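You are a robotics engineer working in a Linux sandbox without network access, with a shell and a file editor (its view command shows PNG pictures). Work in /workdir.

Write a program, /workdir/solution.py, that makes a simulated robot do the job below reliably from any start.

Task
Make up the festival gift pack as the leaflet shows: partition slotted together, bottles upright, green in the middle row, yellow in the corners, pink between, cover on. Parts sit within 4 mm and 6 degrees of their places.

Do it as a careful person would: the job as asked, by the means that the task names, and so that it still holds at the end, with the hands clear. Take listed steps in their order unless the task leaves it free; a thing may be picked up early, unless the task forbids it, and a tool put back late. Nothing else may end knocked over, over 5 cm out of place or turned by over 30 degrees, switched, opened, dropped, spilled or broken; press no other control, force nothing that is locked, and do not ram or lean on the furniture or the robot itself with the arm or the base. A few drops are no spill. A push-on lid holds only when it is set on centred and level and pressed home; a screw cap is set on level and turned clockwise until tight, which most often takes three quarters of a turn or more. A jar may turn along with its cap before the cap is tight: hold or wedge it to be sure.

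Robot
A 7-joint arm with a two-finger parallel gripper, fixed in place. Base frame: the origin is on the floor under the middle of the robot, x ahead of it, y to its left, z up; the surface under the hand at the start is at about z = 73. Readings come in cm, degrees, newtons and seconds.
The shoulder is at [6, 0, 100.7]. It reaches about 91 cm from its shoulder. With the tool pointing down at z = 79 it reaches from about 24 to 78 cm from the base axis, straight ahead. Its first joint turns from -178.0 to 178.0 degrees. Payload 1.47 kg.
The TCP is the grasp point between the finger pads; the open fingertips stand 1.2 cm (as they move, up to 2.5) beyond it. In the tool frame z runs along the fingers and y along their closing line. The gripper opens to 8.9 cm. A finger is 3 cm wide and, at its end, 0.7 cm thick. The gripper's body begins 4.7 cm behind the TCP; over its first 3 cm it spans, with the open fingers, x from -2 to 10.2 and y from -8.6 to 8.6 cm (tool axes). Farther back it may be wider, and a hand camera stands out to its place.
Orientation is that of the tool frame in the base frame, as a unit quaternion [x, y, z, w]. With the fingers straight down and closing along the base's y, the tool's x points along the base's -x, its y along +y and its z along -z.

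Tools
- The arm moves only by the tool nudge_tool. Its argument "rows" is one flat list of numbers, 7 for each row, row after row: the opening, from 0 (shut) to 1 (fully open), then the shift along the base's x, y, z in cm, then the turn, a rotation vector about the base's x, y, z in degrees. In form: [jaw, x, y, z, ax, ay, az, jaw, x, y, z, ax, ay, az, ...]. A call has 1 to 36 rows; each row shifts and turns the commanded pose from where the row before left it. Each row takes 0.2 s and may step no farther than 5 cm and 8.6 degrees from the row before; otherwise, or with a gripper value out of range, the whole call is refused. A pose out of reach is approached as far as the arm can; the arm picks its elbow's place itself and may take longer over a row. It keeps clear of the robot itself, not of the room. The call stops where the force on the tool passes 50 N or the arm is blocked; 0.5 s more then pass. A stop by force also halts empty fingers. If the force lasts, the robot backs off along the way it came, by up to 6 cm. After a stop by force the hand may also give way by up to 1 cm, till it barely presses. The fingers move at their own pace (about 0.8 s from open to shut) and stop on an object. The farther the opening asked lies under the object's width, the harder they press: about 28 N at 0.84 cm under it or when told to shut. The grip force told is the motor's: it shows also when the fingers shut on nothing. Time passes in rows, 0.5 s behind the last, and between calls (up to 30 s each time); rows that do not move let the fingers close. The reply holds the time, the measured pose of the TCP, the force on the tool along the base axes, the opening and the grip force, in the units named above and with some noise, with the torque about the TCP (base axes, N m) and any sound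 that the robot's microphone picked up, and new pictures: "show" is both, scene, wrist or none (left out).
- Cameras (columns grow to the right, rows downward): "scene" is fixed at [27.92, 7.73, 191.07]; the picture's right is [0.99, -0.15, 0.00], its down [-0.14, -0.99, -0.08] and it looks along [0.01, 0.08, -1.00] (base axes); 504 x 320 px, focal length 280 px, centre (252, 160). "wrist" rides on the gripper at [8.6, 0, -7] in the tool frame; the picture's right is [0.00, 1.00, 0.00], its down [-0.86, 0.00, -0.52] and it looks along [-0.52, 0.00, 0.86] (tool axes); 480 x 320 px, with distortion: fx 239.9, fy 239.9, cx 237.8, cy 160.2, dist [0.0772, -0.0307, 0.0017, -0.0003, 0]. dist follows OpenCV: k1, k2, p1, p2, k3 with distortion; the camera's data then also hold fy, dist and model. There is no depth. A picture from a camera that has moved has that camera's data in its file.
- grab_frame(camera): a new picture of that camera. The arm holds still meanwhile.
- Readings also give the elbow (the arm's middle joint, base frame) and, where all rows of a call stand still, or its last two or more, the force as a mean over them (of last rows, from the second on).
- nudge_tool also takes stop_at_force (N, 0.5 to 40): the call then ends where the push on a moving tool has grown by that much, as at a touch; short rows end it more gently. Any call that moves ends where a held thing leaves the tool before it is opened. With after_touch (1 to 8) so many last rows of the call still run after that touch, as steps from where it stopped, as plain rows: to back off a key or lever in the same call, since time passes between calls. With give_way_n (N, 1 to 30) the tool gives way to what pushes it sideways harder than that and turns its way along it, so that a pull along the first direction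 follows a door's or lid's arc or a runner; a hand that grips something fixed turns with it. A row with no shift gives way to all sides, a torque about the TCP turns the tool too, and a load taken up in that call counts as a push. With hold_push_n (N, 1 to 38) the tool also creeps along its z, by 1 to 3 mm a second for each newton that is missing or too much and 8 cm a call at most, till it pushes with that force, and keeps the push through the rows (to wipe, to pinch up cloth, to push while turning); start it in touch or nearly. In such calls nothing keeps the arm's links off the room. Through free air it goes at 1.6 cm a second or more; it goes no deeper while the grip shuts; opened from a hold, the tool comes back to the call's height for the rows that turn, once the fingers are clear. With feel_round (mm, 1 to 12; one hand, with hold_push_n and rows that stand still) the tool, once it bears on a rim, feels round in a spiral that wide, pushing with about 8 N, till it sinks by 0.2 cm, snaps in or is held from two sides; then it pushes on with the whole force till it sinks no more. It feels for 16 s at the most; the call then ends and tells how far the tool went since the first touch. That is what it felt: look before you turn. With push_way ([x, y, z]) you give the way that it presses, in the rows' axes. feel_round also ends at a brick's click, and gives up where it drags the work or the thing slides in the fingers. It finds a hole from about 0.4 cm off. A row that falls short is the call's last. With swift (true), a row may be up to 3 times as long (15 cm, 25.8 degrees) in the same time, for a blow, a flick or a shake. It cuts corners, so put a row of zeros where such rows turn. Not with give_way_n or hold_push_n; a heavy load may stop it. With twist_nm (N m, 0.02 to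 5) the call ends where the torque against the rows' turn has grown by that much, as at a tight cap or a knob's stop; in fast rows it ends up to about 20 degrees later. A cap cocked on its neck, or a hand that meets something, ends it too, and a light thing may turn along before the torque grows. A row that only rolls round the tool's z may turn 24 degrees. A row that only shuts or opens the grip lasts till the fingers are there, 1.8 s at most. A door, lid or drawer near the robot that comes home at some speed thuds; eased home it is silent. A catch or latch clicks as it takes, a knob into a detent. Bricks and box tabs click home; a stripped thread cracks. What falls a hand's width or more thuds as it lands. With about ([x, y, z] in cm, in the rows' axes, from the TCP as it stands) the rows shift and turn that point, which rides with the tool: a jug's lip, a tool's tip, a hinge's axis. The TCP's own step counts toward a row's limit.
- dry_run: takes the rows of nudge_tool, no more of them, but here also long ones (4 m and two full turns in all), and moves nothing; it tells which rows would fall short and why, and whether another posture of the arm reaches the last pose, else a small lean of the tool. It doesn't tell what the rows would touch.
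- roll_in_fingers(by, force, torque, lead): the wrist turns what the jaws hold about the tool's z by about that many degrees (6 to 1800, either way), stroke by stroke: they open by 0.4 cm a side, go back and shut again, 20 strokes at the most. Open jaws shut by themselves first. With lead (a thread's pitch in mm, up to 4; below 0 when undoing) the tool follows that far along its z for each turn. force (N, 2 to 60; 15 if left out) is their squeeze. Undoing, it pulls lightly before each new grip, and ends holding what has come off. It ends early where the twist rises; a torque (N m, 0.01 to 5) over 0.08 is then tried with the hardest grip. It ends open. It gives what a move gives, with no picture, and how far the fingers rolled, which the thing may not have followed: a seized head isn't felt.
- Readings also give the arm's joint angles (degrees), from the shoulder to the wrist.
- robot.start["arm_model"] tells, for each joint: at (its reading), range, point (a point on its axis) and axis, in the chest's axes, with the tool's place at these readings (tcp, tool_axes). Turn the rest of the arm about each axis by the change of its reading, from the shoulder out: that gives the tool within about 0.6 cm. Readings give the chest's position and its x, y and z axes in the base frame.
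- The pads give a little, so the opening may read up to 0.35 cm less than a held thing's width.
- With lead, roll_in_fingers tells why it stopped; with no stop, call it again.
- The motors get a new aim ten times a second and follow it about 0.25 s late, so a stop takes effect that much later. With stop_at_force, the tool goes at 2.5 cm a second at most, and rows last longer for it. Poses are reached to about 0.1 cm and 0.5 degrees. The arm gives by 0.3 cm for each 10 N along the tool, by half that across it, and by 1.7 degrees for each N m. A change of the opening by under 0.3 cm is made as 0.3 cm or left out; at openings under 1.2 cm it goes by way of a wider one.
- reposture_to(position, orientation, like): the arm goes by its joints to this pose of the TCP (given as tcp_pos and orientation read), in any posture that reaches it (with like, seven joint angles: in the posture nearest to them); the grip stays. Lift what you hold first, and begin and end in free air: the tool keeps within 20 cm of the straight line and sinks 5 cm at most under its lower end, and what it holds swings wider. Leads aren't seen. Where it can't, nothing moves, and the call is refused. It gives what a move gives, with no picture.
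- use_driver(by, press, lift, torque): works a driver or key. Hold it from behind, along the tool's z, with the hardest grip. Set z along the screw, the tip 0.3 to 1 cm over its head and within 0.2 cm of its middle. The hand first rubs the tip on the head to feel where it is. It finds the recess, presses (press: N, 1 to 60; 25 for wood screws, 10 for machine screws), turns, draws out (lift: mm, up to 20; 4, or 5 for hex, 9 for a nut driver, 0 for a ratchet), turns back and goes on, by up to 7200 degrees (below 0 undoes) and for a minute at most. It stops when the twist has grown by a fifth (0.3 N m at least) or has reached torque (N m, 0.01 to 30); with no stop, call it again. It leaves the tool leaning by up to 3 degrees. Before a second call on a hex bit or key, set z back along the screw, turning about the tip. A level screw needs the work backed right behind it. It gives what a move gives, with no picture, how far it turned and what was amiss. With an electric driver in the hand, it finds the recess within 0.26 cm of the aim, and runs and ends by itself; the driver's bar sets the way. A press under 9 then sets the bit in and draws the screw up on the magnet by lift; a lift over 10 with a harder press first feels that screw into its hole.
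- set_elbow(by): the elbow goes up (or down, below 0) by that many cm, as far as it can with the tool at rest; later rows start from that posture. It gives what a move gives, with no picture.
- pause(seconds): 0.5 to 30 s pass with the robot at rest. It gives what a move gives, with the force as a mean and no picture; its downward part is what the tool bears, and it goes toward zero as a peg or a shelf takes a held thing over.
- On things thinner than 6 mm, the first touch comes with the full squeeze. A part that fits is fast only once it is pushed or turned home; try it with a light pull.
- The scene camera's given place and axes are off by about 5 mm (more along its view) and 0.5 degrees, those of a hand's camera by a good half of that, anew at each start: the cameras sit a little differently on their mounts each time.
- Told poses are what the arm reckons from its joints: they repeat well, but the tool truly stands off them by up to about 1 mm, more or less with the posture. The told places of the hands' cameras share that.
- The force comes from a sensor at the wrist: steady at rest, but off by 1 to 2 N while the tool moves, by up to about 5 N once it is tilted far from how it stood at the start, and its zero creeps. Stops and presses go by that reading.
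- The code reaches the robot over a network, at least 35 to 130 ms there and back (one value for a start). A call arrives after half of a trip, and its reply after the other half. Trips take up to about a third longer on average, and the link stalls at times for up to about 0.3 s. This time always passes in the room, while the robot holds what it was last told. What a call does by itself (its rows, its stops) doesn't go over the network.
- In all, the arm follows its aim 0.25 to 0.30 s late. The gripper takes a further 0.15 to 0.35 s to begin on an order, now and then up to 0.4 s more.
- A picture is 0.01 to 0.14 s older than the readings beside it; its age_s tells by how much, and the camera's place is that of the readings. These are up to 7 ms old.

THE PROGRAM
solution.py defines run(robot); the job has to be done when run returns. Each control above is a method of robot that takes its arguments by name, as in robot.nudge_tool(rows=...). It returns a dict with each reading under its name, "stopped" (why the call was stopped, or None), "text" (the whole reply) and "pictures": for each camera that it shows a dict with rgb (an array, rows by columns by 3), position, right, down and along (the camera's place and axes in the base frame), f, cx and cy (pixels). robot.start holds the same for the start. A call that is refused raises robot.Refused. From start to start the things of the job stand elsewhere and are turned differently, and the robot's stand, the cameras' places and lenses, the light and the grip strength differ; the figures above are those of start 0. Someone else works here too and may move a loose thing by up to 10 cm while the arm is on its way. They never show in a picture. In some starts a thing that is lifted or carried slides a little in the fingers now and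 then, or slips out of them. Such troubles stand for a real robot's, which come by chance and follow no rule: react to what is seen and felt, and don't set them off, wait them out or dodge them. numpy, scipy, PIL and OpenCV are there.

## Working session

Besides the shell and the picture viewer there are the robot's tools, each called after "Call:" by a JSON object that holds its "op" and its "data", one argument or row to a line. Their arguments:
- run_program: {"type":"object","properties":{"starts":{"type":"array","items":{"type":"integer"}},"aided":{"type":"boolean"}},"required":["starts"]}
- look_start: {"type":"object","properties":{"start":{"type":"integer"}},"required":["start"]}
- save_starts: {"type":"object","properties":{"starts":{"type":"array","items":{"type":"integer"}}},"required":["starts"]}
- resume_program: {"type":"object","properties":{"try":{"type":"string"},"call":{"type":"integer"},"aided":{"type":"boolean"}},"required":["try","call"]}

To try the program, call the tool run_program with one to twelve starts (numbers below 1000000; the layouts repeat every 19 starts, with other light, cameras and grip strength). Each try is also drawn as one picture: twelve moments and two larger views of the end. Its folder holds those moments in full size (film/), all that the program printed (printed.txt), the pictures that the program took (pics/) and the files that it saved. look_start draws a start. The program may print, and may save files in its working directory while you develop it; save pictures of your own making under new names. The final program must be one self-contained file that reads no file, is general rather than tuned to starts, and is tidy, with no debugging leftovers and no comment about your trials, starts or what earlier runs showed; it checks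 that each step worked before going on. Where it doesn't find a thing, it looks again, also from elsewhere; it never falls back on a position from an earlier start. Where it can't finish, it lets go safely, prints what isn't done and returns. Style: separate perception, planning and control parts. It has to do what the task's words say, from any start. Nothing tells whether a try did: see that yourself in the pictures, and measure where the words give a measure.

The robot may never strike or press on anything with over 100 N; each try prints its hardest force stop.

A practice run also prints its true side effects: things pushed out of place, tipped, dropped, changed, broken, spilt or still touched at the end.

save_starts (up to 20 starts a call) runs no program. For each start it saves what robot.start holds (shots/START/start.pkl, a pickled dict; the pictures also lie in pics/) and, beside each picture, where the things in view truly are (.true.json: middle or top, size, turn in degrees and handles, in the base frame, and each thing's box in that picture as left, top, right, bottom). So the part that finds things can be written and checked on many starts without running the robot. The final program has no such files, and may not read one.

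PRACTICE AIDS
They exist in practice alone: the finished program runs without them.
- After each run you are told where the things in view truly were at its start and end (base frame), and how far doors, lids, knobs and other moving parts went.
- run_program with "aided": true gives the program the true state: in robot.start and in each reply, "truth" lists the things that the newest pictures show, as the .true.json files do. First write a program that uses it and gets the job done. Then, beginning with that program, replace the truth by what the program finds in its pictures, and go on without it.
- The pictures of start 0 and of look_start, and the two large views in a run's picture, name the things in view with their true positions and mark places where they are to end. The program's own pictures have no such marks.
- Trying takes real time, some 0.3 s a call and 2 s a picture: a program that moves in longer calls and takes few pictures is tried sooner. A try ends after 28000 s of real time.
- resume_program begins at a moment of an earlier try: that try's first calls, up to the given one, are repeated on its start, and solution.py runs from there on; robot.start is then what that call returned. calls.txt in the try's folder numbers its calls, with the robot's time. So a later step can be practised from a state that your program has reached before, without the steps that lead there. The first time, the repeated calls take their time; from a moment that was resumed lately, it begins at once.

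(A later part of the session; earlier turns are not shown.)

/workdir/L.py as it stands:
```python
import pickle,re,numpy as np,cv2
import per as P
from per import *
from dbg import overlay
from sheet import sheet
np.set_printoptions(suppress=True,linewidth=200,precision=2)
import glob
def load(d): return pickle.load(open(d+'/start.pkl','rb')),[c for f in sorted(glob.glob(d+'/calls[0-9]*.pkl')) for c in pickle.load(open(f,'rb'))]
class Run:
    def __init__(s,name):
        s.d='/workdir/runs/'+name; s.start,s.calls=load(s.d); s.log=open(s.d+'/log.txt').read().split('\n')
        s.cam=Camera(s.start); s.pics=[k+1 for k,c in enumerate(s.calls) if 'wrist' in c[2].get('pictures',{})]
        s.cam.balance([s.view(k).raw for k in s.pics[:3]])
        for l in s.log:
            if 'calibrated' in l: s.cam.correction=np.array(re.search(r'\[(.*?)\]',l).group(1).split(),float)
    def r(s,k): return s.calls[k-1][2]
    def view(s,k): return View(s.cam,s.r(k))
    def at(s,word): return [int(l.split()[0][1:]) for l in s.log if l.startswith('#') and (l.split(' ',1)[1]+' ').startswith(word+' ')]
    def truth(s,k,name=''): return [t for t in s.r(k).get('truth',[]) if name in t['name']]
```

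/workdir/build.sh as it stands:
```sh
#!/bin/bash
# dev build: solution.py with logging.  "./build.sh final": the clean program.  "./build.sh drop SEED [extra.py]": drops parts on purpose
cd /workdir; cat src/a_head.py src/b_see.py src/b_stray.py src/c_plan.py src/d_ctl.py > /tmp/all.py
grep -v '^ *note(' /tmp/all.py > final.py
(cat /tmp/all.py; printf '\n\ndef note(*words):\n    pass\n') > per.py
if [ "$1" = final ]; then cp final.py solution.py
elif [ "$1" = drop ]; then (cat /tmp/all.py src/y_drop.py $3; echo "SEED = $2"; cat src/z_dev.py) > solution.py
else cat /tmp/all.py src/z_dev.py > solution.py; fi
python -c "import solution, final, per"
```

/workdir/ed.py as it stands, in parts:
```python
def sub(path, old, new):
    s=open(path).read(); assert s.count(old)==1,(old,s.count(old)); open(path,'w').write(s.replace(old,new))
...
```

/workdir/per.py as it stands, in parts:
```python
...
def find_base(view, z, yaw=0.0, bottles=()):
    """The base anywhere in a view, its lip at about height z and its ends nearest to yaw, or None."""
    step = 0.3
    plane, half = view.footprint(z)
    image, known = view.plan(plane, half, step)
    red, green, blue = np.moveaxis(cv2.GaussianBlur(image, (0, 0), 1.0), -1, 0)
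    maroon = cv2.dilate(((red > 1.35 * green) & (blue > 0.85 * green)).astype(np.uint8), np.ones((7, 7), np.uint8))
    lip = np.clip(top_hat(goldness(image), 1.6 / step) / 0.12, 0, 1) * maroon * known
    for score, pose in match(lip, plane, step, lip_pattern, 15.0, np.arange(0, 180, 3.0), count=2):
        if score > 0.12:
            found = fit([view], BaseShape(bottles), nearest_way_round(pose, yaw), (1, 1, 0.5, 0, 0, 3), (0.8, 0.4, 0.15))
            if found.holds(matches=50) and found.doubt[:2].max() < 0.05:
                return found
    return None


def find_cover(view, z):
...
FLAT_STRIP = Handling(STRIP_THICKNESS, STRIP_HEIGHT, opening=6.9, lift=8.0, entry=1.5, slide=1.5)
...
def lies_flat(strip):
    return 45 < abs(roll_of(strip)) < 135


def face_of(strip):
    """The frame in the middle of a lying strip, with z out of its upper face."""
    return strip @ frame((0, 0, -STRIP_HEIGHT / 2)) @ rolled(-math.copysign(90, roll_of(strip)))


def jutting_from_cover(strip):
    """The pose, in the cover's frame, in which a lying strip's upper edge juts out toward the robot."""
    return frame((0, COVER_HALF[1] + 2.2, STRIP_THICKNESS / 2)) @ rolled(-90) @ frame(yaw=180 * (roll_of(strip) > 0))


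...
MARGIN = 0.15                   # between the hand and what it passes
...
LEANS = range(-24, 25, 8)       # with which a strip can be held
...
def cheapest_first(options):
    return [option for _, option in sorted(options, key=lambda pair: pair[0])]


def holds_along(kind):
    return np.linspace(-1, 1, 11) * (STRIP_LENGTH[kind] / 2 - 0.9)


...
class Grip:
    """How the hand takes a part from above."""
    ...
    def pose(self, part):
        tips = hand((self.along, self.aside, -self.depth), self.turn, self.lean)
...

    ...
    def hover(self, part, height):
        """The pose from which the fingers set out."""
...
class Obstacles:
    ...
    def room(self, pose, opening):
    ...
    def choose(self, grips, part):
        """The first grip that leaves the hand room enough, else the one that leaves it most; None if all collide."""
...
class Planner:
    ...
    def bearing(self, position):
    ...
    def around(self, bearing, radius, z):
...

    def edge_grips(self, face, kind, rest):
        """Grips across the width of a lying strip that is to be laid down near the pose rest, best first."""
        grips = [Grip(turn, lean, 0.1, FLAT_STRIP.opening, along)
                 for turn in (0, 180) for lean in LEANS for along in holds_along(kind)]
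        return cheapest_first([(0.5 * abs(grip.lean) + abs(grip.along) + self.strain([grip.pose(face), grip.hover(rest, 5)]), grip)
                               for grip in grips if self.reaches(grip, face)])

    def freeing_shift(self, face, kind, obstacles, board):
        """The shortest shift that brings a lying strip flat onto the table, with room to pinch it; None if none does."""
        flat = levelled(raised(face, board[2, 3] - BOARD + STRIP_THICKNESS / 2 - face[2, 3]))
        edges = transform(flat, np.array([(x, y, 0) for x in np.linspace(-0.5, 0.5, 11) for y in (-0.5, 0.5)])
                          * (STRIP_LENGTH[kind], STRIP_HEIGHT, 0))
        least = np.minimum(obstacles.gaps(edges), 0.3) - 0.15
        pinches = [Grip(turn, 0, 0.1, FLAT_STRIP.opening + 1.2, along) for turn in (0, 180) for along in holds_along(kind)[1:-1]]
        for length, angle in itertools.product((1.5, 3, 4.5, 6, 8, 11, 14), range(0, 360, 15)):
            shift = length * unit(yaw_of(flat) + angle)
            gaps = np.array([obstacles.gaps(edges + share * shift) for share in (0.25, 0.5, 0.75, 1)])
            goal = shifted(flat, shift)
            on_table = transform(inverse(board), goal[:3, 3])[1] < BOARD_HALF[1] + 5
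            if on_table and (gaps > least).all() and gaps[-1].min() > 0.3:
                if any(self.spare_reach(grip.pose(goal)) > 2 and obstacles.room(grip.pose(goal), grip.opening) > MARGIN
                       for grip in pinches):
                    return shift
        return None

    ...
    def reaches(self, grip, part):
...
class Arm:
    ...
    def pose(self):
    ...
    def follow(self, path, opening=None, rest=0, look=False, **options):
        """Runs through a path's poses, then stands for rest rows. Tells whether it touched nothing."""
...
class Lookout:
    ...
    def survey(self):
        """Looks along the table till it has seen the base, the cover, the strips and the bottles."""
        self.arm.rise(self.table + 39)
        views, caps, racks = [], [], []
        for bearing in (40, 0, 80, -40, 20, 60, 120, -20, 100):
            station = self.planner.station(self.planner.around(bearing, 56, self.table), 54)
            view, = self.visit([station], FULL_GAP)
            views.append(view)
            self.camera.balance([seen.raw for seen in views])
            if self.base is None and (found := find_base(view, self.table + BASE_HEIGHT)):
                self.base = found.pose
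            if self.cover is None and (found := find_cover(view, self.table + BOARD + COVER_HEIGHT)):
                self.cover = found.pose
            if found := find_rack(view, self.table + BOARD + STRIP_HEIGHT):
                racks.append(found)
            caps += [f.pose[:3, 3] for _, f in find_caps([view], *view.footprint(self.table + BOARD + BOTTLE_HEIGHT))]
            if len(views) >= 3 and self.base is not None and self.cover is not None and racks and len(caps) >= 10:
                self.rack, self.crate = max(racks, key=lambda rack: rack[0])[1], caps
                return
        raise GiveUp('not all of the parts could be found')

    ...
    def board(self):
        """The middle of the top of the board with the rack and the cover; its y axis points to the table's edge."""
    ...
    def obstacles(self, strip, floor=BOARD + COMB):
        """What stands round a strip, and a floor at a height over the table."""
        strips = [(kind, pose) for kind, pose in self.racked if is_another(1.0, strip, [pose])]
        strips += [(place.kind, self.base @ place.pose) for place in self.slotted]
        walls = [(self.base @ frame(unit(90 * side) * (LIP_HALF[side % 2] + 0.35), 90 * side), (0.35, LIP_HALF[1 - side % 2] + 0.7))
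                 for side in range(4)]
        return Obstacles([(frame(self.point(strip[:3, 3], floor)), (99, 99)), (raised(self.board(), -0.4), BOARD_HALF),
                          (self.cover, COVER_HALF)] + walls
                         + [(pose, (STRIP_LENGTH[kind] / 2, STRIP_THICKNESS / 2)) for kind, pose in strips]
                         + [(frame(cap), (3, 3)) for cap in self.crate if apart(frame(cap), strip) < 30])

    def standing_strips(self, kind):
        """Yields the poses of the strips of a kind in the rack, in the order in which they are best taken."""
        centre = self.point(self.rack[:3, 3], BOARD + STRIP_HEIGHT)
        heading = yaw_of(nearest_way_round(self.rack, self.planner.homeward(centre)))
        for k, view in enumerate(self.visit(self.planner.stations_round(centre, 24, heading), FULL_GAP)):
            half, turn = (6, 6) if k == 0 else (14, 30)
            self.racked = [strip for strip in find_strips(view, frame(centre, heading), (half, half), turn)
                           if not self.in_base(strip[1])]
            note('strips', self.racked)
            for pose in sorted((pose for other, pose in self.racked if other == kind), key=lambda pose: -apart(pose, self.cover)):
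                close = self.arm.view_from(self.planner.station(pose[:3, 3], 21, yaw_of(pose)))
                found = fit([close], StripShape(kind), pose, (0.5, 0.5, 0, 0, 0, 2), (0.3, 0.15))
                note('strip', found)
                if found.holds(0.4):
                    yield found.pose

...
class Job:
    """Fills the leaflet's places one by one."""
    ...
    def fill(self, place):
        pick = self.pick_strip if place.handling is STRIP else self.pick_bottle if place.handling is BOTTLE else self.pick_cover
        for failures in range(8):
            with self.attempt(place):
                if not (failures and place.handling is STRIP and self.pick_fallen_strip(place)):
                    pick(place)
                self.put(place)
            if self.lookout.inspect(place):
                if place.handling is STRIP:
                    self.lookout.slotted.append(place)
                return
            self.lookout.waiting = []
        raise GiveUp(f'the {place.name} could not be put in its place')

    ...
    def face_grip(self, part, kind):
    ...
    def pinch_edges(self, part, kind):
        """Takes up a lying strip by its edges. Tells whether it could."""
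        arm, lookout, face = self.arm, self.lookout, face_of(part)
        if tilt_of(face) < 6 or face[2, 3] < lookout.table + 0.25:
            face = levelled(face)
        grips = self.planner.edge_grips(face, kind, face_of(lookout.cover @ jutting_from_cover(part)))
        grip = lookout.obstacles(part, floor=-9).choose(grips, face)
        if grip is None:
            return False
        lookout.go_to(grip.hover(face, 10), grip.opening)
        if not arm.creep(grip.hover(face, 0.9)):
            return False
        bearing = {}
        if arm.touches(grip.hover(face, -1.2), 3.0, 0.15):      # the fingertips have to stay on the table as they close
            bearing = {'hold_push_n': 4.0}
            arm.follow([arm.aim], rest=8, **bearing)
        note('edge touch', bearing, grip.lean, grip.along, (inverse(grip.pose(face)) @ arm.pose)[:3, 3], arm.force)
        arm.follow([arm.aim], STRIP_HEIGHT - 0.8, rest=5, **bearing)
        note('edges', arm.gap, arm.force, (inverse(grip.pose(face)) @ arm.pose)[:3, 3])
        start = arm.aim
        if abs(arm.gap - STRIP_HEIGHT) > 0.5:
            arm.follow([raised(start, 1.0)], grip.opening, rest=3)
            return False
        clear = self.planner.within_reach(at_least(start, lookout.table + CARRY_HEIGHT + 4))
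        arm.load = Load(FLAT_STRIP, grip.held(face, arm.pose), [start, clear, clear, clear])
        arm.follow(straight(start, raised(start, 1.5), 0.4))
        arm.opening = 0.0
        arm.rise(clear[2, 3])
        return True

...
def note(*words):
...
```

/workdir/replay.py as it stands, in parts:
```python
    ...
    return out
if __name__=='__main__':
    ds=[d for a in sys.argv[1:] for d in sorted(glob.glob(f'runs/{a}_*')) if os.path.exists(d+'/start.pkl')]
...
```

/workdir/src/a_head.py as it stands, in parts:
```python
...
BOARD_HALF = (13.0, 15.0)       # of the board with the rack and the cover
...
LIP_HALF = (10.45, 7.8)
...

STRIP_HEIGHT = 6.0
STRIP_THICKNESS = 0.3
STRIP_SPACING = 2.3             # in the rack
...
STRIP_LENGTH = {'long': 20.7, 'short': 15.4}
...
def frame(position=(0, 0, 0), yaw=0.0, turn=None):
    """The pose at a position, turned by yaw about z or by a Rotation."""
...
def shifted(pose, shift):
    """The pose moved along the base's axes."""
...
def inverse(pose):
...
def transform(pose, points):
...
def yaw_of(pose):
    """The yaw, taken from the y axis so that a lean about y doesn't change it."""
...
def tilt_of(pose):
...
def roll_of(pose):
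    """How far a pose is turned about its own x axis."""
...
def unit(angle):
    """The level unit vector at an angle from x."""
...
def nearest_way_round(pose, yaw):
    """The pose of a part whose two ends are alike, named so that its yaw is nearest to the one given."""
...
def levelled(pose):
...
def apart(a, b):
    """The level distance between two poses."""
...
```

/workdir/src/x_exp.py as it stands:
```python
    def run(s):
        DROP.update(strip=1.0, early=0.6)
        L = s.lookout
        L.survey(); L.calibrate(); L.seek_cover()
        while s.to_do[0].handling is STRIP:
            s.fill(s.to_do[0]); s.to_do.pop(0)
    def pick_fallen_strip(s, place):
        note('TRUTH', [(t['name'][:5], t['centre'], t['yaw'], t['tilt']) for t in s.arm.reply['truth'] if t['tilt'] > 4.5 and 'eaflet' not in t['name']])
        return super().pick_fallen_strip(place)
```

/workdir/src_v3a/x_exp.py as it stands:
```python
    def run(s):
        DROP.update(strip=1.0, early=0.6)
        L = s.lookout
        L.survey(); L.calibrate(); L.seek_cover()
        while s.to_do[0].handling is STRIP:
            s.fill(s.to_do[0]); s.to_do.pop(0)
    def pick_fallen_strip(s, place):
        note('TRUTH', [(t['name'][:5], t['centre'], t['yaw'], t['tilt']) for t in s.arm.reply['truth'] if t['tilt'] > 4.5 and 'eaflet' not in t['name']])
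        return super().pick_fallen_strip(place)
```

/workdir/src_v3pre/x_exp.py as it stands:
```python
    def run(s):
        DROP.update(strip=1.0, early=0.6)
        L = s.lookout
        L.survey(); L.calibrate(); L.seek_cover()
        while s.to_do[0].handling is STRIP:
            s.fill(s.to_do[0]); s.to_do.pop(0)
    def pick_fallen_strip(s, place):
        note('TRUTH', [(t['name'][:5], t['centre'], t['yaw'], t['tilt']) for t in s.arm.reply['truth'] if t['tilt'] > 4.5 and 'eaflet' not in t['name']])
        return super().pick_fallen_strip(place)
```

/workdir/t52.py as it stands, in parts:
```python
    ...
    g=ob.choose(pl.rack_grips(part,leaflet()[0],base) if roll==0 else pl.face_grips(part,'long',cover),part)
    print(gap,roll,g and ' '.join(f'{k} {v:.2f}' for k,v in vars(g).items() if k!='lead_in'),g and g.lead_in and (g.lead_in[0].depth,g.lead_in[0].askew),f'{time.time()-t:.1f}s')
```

```bash
cd /workdir; cat > p1.py <<'E'
from ed import *
span(C,"    def edge_grips(self, face, kind, rest):","    def freeing_shift",'''    def edge_grips(self, face, kind, rest):
        """Grips across the width of a lying strip that is to be laid down near the pose rest, best first.

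        The more level the hand, the better its lower finger catches an edge that rests on the table.
        """
        options, slope = [], roll_of(face)
        for turn, lean, roll in itertools.product((0, 180), LEANS, np.arange(0, abs(slope) + 4, 7)):
            askew = math.copysign(roll, slope) - slope
            rise, span = STRIP_HEIGHT * abs(math.sin(math.radians(askew))), STRIP_HEIGHT * math.cos(math.radians(askew))
            if abs(askew) < 26:
                for along in holds_along(kind):
                    grip = Grip(turn, lean, rise / 2 + 0.1, span + 0.9, along, askew=askew)
                    strain = self.strain([grip.pose(face), replace(grip, askew=0).hover(rest, 5)])
                    options.append((0.5 * abs(lean) + 0.6 * roll + abs(along) + strain, grip))
        return (grip for grip in cheapest_first(options) if self.reaches(grip, face))

''')
sub(D,'''        if tilt_of(face) < 6 or face[2, 3] < lookout.table + 0.25:
            face = levelled(face)
''','')
sub(D,"arm.follow([arm.aim], STRIP_HEIGHT - 0.8, rest=5, **bearing)","arm.follow([arm.aim], grip.opening - 1.8, rest=5, **bearing)")
sub(D,"if abs(arm.gap - STRIP_HEIGHT) > 0.5:","if arm.gap < arm.opening + 0.3:")
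sub(D,"note('edge touch', bearing, grip.lean, grip.along,","note('edge touch', bearing, grip.lean, grip.along, grip.askew, roll_of(face),")
sub(D,"(LIP_HALF[side % 2] + 0.35), 90 * side), (0.35, LIP_HALF[1 - side % 2] + 0.7))","(LIP_HALF[side % 2] + 0.5), 90 * side), (0.5, LIP_HALF[1 - side % 2] + 1.0))")
E
python p1.py; ./build.sh drop 1 src/x_exp.py
cat > t63.py <<'E'
from L import *
import sys,time
class Rb:
    pass
def job_for(s):
    r=Rb(); r.start=s['start']; j=Job(r); L=j.lookout
    for k in ('table','base','rack','cover','crate','racked'): setattr(L,k,s[k])
    L.slotted=j.places[:s['slotted']]; return j
def all_states(pat='*'):
    for f in sorted(glob.glob(f'states/{pat}.pkl')): yield from pickle.load(open(f,'rb'))
if __name__=='__main__':
  last=None
  for s in all_states(sys.argv[1] if len(sys.argv)>1 else '*'):
    part,kind=s['part'],s['kind']
    if not lies_flat(part) or (last is not None and apart(last,part)<1): continue
    last=part
    j=job_for(s); L=j.lookout; t=time.time(); face=face_of(part)
    if j.face_grip(part,kind): continue
    ob=L.obstacles(part,floor=-9)
    g=ob.choose(j.planner.edge_grips(face,kind,face_of(L.cover@jutting_from_cover(part))),face)
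    sh=j.planner.freeing_shift(levelled(face),kind,ob,L.board())
    print(s['name'][:3],s['name'][9:],s['call'],kind,face[:3,3],f'slope {roll_of(face):.0f} tilt {tilt_of(face):.0f}', g and f'lean {g.lean} roll {g.askew+roll_of(face):.0f} along {g.along:.1f}',sh,f'{time.time()-t:.1f}s')
E
sleep 400; cat /tmp/bash_jobs.1000/4a831bd94b56/stdout | tail -c 300; ls states | wc -l
```

```text
art11 10; runs/027_start12 6; runs/027_start3 2; runs/027_start4 2; runs/027_start6 6; runs/027_start7 3; runs/028_start1 4; runs/028_start11 1; runs/028_start12 7; runs/028_start6 4; runs/030_start11 5; runs/030_start12 2; runs/030_start3 4; runs/030_start4 1; runs/030_start6 6; runs/030_start7 9; 37
```

```bash
cd /workdir; OMP_NUM_THREADS=1 python t63.py
```

```text
025 11 202 short [27.38 41.89 73.68] slope -3 tilt 5 None None 0.5s
025 12 105 long [28.45 60.34 73.59] slope -10 tilt 10 None None 0.5s
025 3 196 short [ 5.42 62.38 75.17] slope -2 tilt 11 lean 16 roll 0 along 6.8 None 0.8s
025 4 58 long [30.33 39.76 76.7 ] slope -14 tilt 18 lean -8 roll 0 along -3.8 None 0.5s
025 4 141 long [14.6  60.32 82.83] slope 1 tilt 1 None None 0.8s
025 6 107 long [26.8  51.8  72.86] slope 5 tilt 5 None None 1.1s
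025 7 158 long [27.15 55.58 82.77] slope 4 tilt 4 lean 8 roll 0 along 9.4 None 0.4s
026 11 158 short [ 6.2  42.56 74.38] slope 28 tilt 28 lean 0 roll 14 along 0.0 None 0.2s
026 11 189 short [ 6.85 43.26 74.55] slope -33 tilt 33 lean 0 roll -14 along 0.0 [-9.71  5.16  0.  ] 0.2s
026 12 105 long [27.28 57.79 73.6 ] slope -7 tilt 7 lean 8 roll -7 along 9.4 None 0.5s
026 12 252 short [39.99 52.38 79.66] slope 1 tilt 8 lean 8 roll 0 along 1.4 None 0.4s
026 2 201 short [27.55 31.95 73.03] slope -2 tilt 2 lean 0 roll 0 along 0.0 [-0.17 11.    0.  ] 0.8s
026 2 272 short [35.01 31.93 75.65] slope -3 tilt 3 lean 0 roll 0 along 0.0 [-7.09 12.07  0.  ] 0.9s
026 4 58 long [28.43 41.51 77.46] slope 6 tilt 20 lean -8 roll 0 along 9.4 None 0.3s
026 6 117 long [23.21 50.03 72.95] slope -3 tilt 3 None [9.8 5.  0. ] 1.0s
026 7 122 long [19.92 56.01 77.29] slope -44 tilt 45 lean 0 roll -21 along -9.4 [-10.39  -9.39   0.  ] 0.1s
026 7 238 short [ 6.19 53.79 72.94] slope -3 tilt 3 None [-1.46 -0.32  0.  ] 0.8s
027 1 192 short [-3.82 60.71 72.98] slope 3 tilt 3 lean 0 roll 0 along -6.8 [-1.45  0.38  0.  ] 0.8s
027 11 226 short [ 5.98 42.58 74.4 ] slope 28 tilt 28 lean 0 roll 14 along 0.0 None 0.2s
027 11 262 short [ 6.82 43.51 74.61] slope 33 tilt 33 lean 0 roll 21 along 0.0 [-9.69  5.21  0.  ] 0.1s
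027 12 121 long [29.36 60.6  73.5 ] slope 7 tilt 8 None None 0.5s
027 12 188 long [29.44 62.68 72.93] slope -5 tilt 5 None None 0.8s
027 12 216 long [36.35 64.28 72.82] slope 6 tilt 6 lean 0 roll 7 along 3.8 None 1.0s
027 12 258 long [39.13 62.92 72.97] slope -4 tilt 4 lean 16 roll 0 along 7.6 None 1.4s
027 6 107 long [26.65 51.67 72.99] slope -2 tilt 2 None [4.05 4.42 0.  ] 0.6s
027 6 169 long [29.15 52.45 72.86] slope -6 tilt 6 lean 8 roll -7 along -7.6 [1.43 0.45 0.  ] 0.8s
027 6 205 long [26.87 54.79 73.03] slope -3 tilt 3 None [ 4.38 -1.01  0.  ] 0.5s
027 6 234 long [33.19 56.75 72.97] slope -3 tilt 3 lean 8 roll 0 along -5.7 [-1.02 -1.1   0.  ] 0.5s
027 6 270 long [30.73 59.6  72.99] slope -3 tilt 3 lean 8 roll 0 along 7.6 [ 0.89 -2.86  0.  ] 0.4s
028 1 308 short [ 0.87 65.33 75.6 ] slope 2 tilt 2 lean 16 roll 0 along -2.7 [  4.43 -13.28   0.  ] 0.7s
028 12 98 long [29.06 59.87 73.58] slope -8 tilt 9 None None 0.5s
028 12 159 long [35.74 63.28 72.95] slope -4 tilt 4 lean -16 roll -7 along 5.7 None 0.8s
028 12 196 long [38.   64.11 72.98] slope -5 tilt 5 lean -24 roll 0 along 9.4 None 0.8s
028 12 232 long [40.53 65.02 72.97] slope 5 tilt 5 lean 24 roll 0 along -7.6 None 0.8s
028 12 275 long [42.09 65.59 72.97] slope -5 tilt 5 lean 16 roll 0 along 1.9 None 0.8s
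028 12 318 long [43.9  66.41 72.78] slope -9 tilt 9 lean 16 roll 0 along 0.0 None 1.0s
028 6 120 long [23.   49.9  72.94] slope -3 tilt 3 None [9.49 5.56 0.  ] 0.9s
028 6 182 long [23.76 49.14 72.98] slope 4 tilt 4 None None 0.9s
030 11 270 short [30.59 43.62 76.86] slope -1 tilt 23 lean 16 roll 0 along -2.7 None 0.4s
030 12 105 long [27.56 59.4  73.63] slope -9 tilt 9 None None 0.5s
030 4 58 long [29.73 40.68 76.91] slope -15 tilt 20 None None 0.2s
030 6 151 long [22.16 48.18 73.39] slope -10 tilt 10 None None 1.2s
030 7 158 long [20.8  56.27 75.85] slope -12 tilt 14 lean 8 roll -7 along -9.4 None 0.5s
030 7 228 short [ 8.58 54.6  74.34] slope -28 tilt 28 lean 0 roll -14 along 0.0 [-7.59  7.96  0.  ] 0.1s
030 7 335 short [ 9.18 55.52 74.46] slope -31 tilt 31 lean 0 roll -21 along 0.0 [-9.59 10.2   0.  ] 0.1s
```

```bash
cd /workdir; cat > p1.py <<'E'
from ed import *
span(C,"        least = np.minimum(obstacles.gaps(edges), 0.3) - 0.15","        return None\n\n    def touching_grips",'''        least = np.minimum(obstacles.gaps(edges), 0.0) - 0.4
        pinches = [Grip(turn, lean, 0.1, FLAT_STRIP.opening + 0.6, along)
                   for turn in (0, 180) for lean in (0, 16, -16) for along in holds_along(kind)[::2]]
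        for length, angle in itertools.product((1.5, 3, 4.5, 6, 8, 11, 14), range(0, 360, 15)):
            shift = length * unit(yaw_of(flat) + angle)
            gaps = np.array([obstacles.gaps(edges + share * shift) for share in (0.25, 0.5, 0.75, 1)])
            goal = shifted(flat, shift)
            on_table = transform(inverse(board), goal[:3, 3])[1] < BOARD_HALF[1] + 5
            if on_table and (gaps > least).all() and gaps[-1].min() > -0.1:
                if any(self.reaches(grip, goal) and obstacles.room(grip.pose(goal), grip.opening) > MARGIN for grip in pinches):
                    return shift
''')
E
python p1.py; ./build.sh drop 1 src/x_exp.py;  OMP_NUM_THREADS=1 python t63.py | grep -v 'lean' ; cat > t64.py <<'E'
from t63 import *
ims=[]
for name,call in (('025_start11',202),('025_start12',105),('025_start6',107),('030_start6',151),('030_start4',58),('025_start4',141),('027_start12',188),('028_start6',182)):
    s=[s for s in all_states(name) if s['call']==call][0]; j=job_for(s); L=j.lookout; part=s['part']; B=L.board(); Bi=inverse(B)
    ob=L.obstacles(part,floor=-9); im=np.full((350,400,3),255,np.uint8)
    def px(p): q=transform(Bi,p); return np.c_[200+q[:,0]*4.5-(-60 if transform(Bi,L.base[:3,3])[0]<0 else 60),175+q[:,1]*4.5].astype(np.int32)
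    for inv,h in list(zip(ob.inverses,ob.halves))[1:]:
        cv2.polylines(im,[px(transform(inverse(inv),[(h[0],h[1],0),(-h[0],h[1],0),(-h[0],-h[1],0),(h[0],-h[1],0)]))],True,(0,0,0))
    l=STRIP_LENGTH[s['kind']]/2
    cv2.polylines(im,[px(transform(face_of(part),[(l,3,0),(-l,3,0),(-l,-3,0),(l,-3,0)]))],True,(0,0,255))
    cv2.polylines(im,[px(np.array([j.planner.around(a,72,73) for a in range(-20,130,3)]))],False,(255,0,0))
    cv2.putText(im,name,(4,20),0,.5,(0,0,0),1); ims.append(im)
cv2.imwrite('v/a.png',np.vstack([np.hstack(ims[:4]),np.hstack(ims[4:])]))
E
python t64.py
```

```text
025 11 202 short [27.38 41.89 73.68] slope -3 tilt 5 None None 0.5s
025 12 105 long [28.45 60.34 73.59] slope -10 tilt 10 None None 0.5s
025 4 141 long [14.6  60.32 82.83] slope 1 tilt 1 None None 0.9s
025 6 107 long [26.8  51.8  72.86] slope 5 tilt 5 None None 1.0s
026 6 117 long [23.21 50.03 72.95] slope -3 tilt 3 None [-4.36 -6.71  0.  ] 1.0s
026 7 238 short [ 6.19 53.79 72.94] slope -3 tilt 3 None [-1.5   0.07  0.  ] 0.8s
027 12 121 long [29.36 60.6  73.5 ] slope 7 tilt 8 None [5.75 1.73 0.  ] 0.5s
027 12 188 long [29.44 62.68 72.93] slope -5 tilt 5 None [4.39 1.   0.  ] 0.8s
027 6 107 long [26.65 51.67 72.99] slope -2 tilt 2 None [3.04 3.32 0.  ] 0.6s
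027 6 205 long [26.87 54.79 73.03] slope -3 tilt 3 None [ 2.92 -0.68  0.  ] 0.5s
028 12 98 long [29.06 59.87 73.58] slope -8 tilt 9 None [9.95 4.69 0.  ] 0.5s
028 6 120 long [23.   49.9  72.94] slope -3 tilt 3 None [6.9  4.05 0.  ] 1.0s
028 6 182 long [23.76 49.14 72.98] slope 4 tilt 4 None [-4.08 -4.4   0.  ] 0.9s
030 12 105 long [27.56 59.4  73.63] slope -9 tilt 9 None None 0.5s
030 4 58 long [29.73 40.68 76.91] slope -15 tilt 20 None [5.23 2.94 0.  ] 0.2s
030 6 151 long [22.16 48.18 73.39] slope -10 tilt 10 None None 1.2s
```

View /workdir/v/a.png

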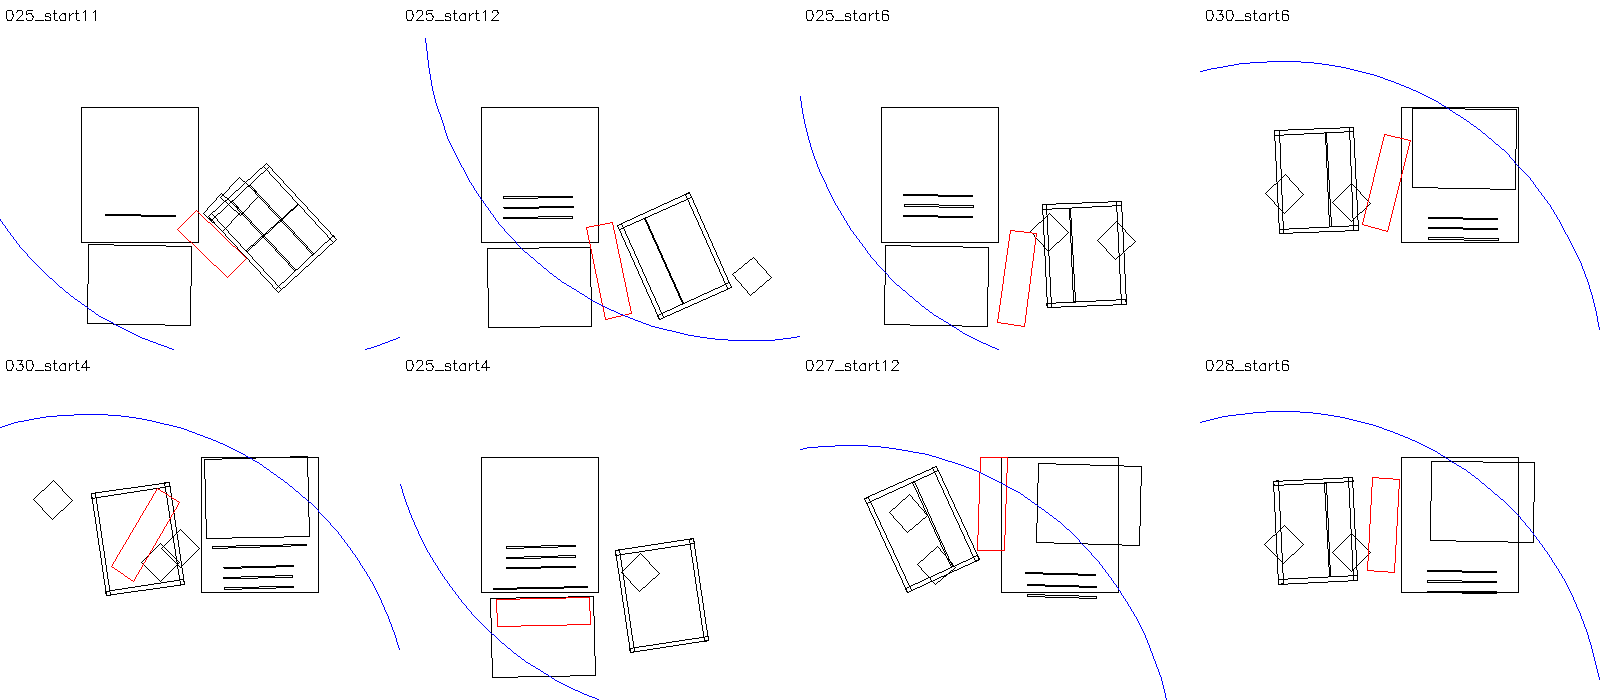

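```bash
cd /workdir; cat > p1.py <<'E'
from ed import *
sub(D,'''                self.rack, self.crate = max(racks, key=lambda rack: rack[0])[1], caps
''','''                self.rack = max(racks, key=lambda rack: rack[0])[1]
                self.crate = [cap for cap in caps if apart(frame(cap), self.base) > 15] or caps
''')
sub(D,'''            note('strips', self.racked)
''','''            note('strips', self.racked)
            if len(self.racked) == STRIP_COUNT:
                self.rack = frame(np.mean([pose[:3, 3] for _, pose in self.racked], 0), yaw_of(self.racked[0][1]))
''')
sub(A,"STRIP_HEIGHT = 6.0\n","STRIP_COUNT = 5\nSTRIP_HEIGHT = 6.0\n")
E
python p1.py; ./build.sh drop 1 src/x_exp.py; python - <<'E'
s=open('/workdir/t63.py').read()
s=s.replace("    L.slotted=j","    L.crate=[c for c in L.crate if apart(frame(c),L.base)>15]; L.cover=nearest_way_round(L.cover,j.planner.bearing(L.cover[:3,3])+90)\n    L.slotted=j")
open('/workdir/t63.py','w').write(s)
E
OMP_NUM_THREADS=1 python t63.py | grep -v 'lean'; grep -h " strips " runs/030_start{3,6,12}/log.txt | grep "#1[0-9] " | cut -c1-400; grep -n "def find_rack" -B32 -A22 src/b_see.py
```

```text
025 11 202 short [27.38 41.89 73.68] slope -3 tilt 5 None [  0.24 -11.     0.  ] 0.5s
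025 12 105 long [28.45 60.34 73.59] slope -10 tilt 10 None [7.75 1.99 0.  ] 0.5s
025 4 141 long [14.6  60.32 82.83] slope 1 tilt 1 None None 0.9s
025 6 107 long [26.8  51.8  72.86] slope 5 tilt 5 None [ 4.69 -3.74  0.  ] 1.2s
026 6 117 long [23.21 50.03 72.95] slope -3 tilt 3 None [-1.39 -4.28  0.  ] 1.0s
026 7 238 short [ 6.19 53.79 72.94] slope -3 tilt 3 None [-1.5   0.07  0.  ] 0.9s
027 12 121 long [29.36 60.6  73.5 ] slope 7 tilt 8 None [5.75 1.73 0.  ] 0.5s
027 12 188 long [29.44 62.68 72.93] slope -5 tilt 5 None [4.39 1.   0.  ] 0.8s
027 6 107 long [26.65 51.67 72.99] slope -2 tilt 2 None [3.04 3.32 0.  ] 0.8s
027 6 205 long [26.87 54.79 73.03] slope -3 tilt 3 None [ 2.92 -0.68  0.  ] 0.6s
028 12 98 long [29.06 59.87 73.58] slope -8 tilt 9 None [9.95 4.69 0.  ] 0.5s
028 6 120 long [23.   49.9  72.94] slope -3 tilt 3 None [-2.97 -5.22  0.  ] 1.1s
028 6 182 long [23.76 49.14 72.98] slope 4 tilt 4 None [ 1.33 -0.7   0.  ] 0.8s
030 12 105 long [27.56 59.4  73.63] slope -9 tilt 9 None None 0.4s
030 6 151 long [22.16 48.18 73.39] slope -10 tilt 10 None [-5.84 -9.32  0.  ] 1.0s
#19 strips ((long <[ 6.6  70.1  79.96] yaw -38.6 tilt 0.0>) (short <[ 5.29 68.21 79.96] yaw -38.6 tilt 0.0>) (short <[ 3.82 66.44 79.96] yaw -38.6 tilt 0.0>) (short <[ 2.28 64.72 79.96] yaw -40.1 tilt 0.0>) (long <[ 8.07 71.88 79.96] yaw -38.6 tilt 0.0>))
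#19 strips ((short <[ 1.41 51.64 79.91] yaw -44.7 tilt 0.0>) (long <[ 7.77 58.3  79.91] yaw -44.7 tilt 0.0>) (long <[ 6.18 56.64 79.91] yaw -44.7 tilt 0.0>) (short <[ 4.59 54.97 79.91] yaw -44.7 tilt 0.0>) (short <[ 3.07 53.38 79.91] yaw -44.7 tilt 0.0>))
#19 strips ((short <[ 9.37 64.55 79.9 ] yaw -49.1 tilt 0.0>) (short <[ 7.63 63.04 79.9 ] yaw -49.1 tilt 0.0>) (long <[12.84 67.56 79.9 ] yaw -49.1 tilt 0.0>) (long <[10.96 66.06 79.9 ] yaw -49.1 tilt 0.0>) (short <[ 5.68 61.62 79.9 ] yaw -50.6 tilt 0.0>))
432-    for score, pose in match(lip, plane, step, lip_pattern, 15.0, np.arange(0, 180, 3.0), count=2):
433-        if score > 0.12:
434-            found = fit([view], BaseShape(bottles), nearest_way_round(pose, yaw), (1, 1, 0.5, 0, 0, 3), (0.8, 0.4, 0.15))
435-            if found.holds(matches=50) and found.doubt[:2].max() < 0.05:
436-                return found
437-    return None
438-
439-
440-def find_cover(view, z):
441-    """The cover anywhere in a view, its top at about height z, or None."""
442-    step = 0.3
443-    plane, half = view.footprint(z)
444-    image, known = view.plan(plane, half, step)
445-    ribbon = np.clip(top_hat(goldness(image), 4.0 / step) / 0.15, 0, 1) * known
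446-    for score, pose in match(ribbon, plane, step, ribbon_pattern, 14.5, np.arange(0, 180, 3.0), count=2):
447-        if score > 0.25:
448-            fits = [fit([view], CoverShape, pose @ frame(yaw=turn), (1, 1, 0.5, 0, 0, 3), (0.8, 0.4, 0.15))
449-                    for turn in (0, 90)]
450-            found = max(fits, key=lambda f: f.support)
451-            if found.holds(0.65, 70):
452-                return found
453-    return None
454-
455-
456-def strip_ridges(image, known, step):
457-    """How much each point of a plan looks like the narrow tan edge of a strip."""
458-    red, green, blue = np.moveaxis(cv2.GaussianBlur(image, (0, 0), 0.1 / step), -1, 0)
459-    tan = (red > 1.12 * blue) & (green > 1.03 * blue) & (red > green) & (red < 1.5 * green)
460-    grey = (red < 1.1 * blue) & (red > 0.25)
461-    return np.clip(top_hat(brightness(image) * np.where(grey, 0.5, 1).astype(np.float32), 0.9 / step) / 0.12, 0, 1) * tan * known
462-
463-
464:def find_rack(view, z):
465-    """The pose of the middle of the row of strips in a view, as (score, pose), or None."""
466-    step = 0.2
467-    plane, half = view.footprint(z)
468-    ridges = strip_ridges(*view.plan(plane, half, step), step)
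469-    (score, pose), = match(ridges, plane, step, rack_pattern, 9.6, np.arange(0, 180, 3.0))
470-    return (score, pose) if score > 0.5 else None
471-
472-
473-def find_strips(view, near, half, turn):
474-    """The standing strips round a pose, turned from it by up to turn, as (kind, pose)."""
475-    step = 0.1
476-    ridges = strip_ridges(*view.plan(near, np.add(half, 12.5), step), step)
477-    yaws = np.arange(-turn, turn + 0.1, 1.5)
478-    guesses = [(score, kind, pose) for kind in STRIP_TOPS
479-               for score, pose in match(ridges, near, step, strip_pattern(kind), 12.5, yaws, count=12, spacing=1.5)]
480-    strips = []
481-    for score, kind, pose in sorted(guesses, key=lambda guess: -guess[0]):
482-        offsets = [transform(inverse(other), pose[:3, 3]) for _, other in strips]
483-        if score > 0.3 and not any(abs(y) < 0.9 and abs(x) < 15 for x, y, _ in offsets):
484-            strips.append((kind, pose))
485-    return strips
486-
```

```bash
cd /workdir; cat > p1.py <<'E'
from ed import *
sub(D,"self.rack = frame(np.mean([pose[:3, 3] for _, pose in self.racked], 0), yaw_of(self.racked[0][1]))","self.rack = frame(np.median([pose[:3, 3] for _, pose in self.racked], 0), yaw_of(self.racked[0][1]))")
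sub(D,"for failures in range(8):","for failures in range(10):")
E
python p1.py; ./build.sh drop 1 src/x_exp.py
```

```text
(no output)
```

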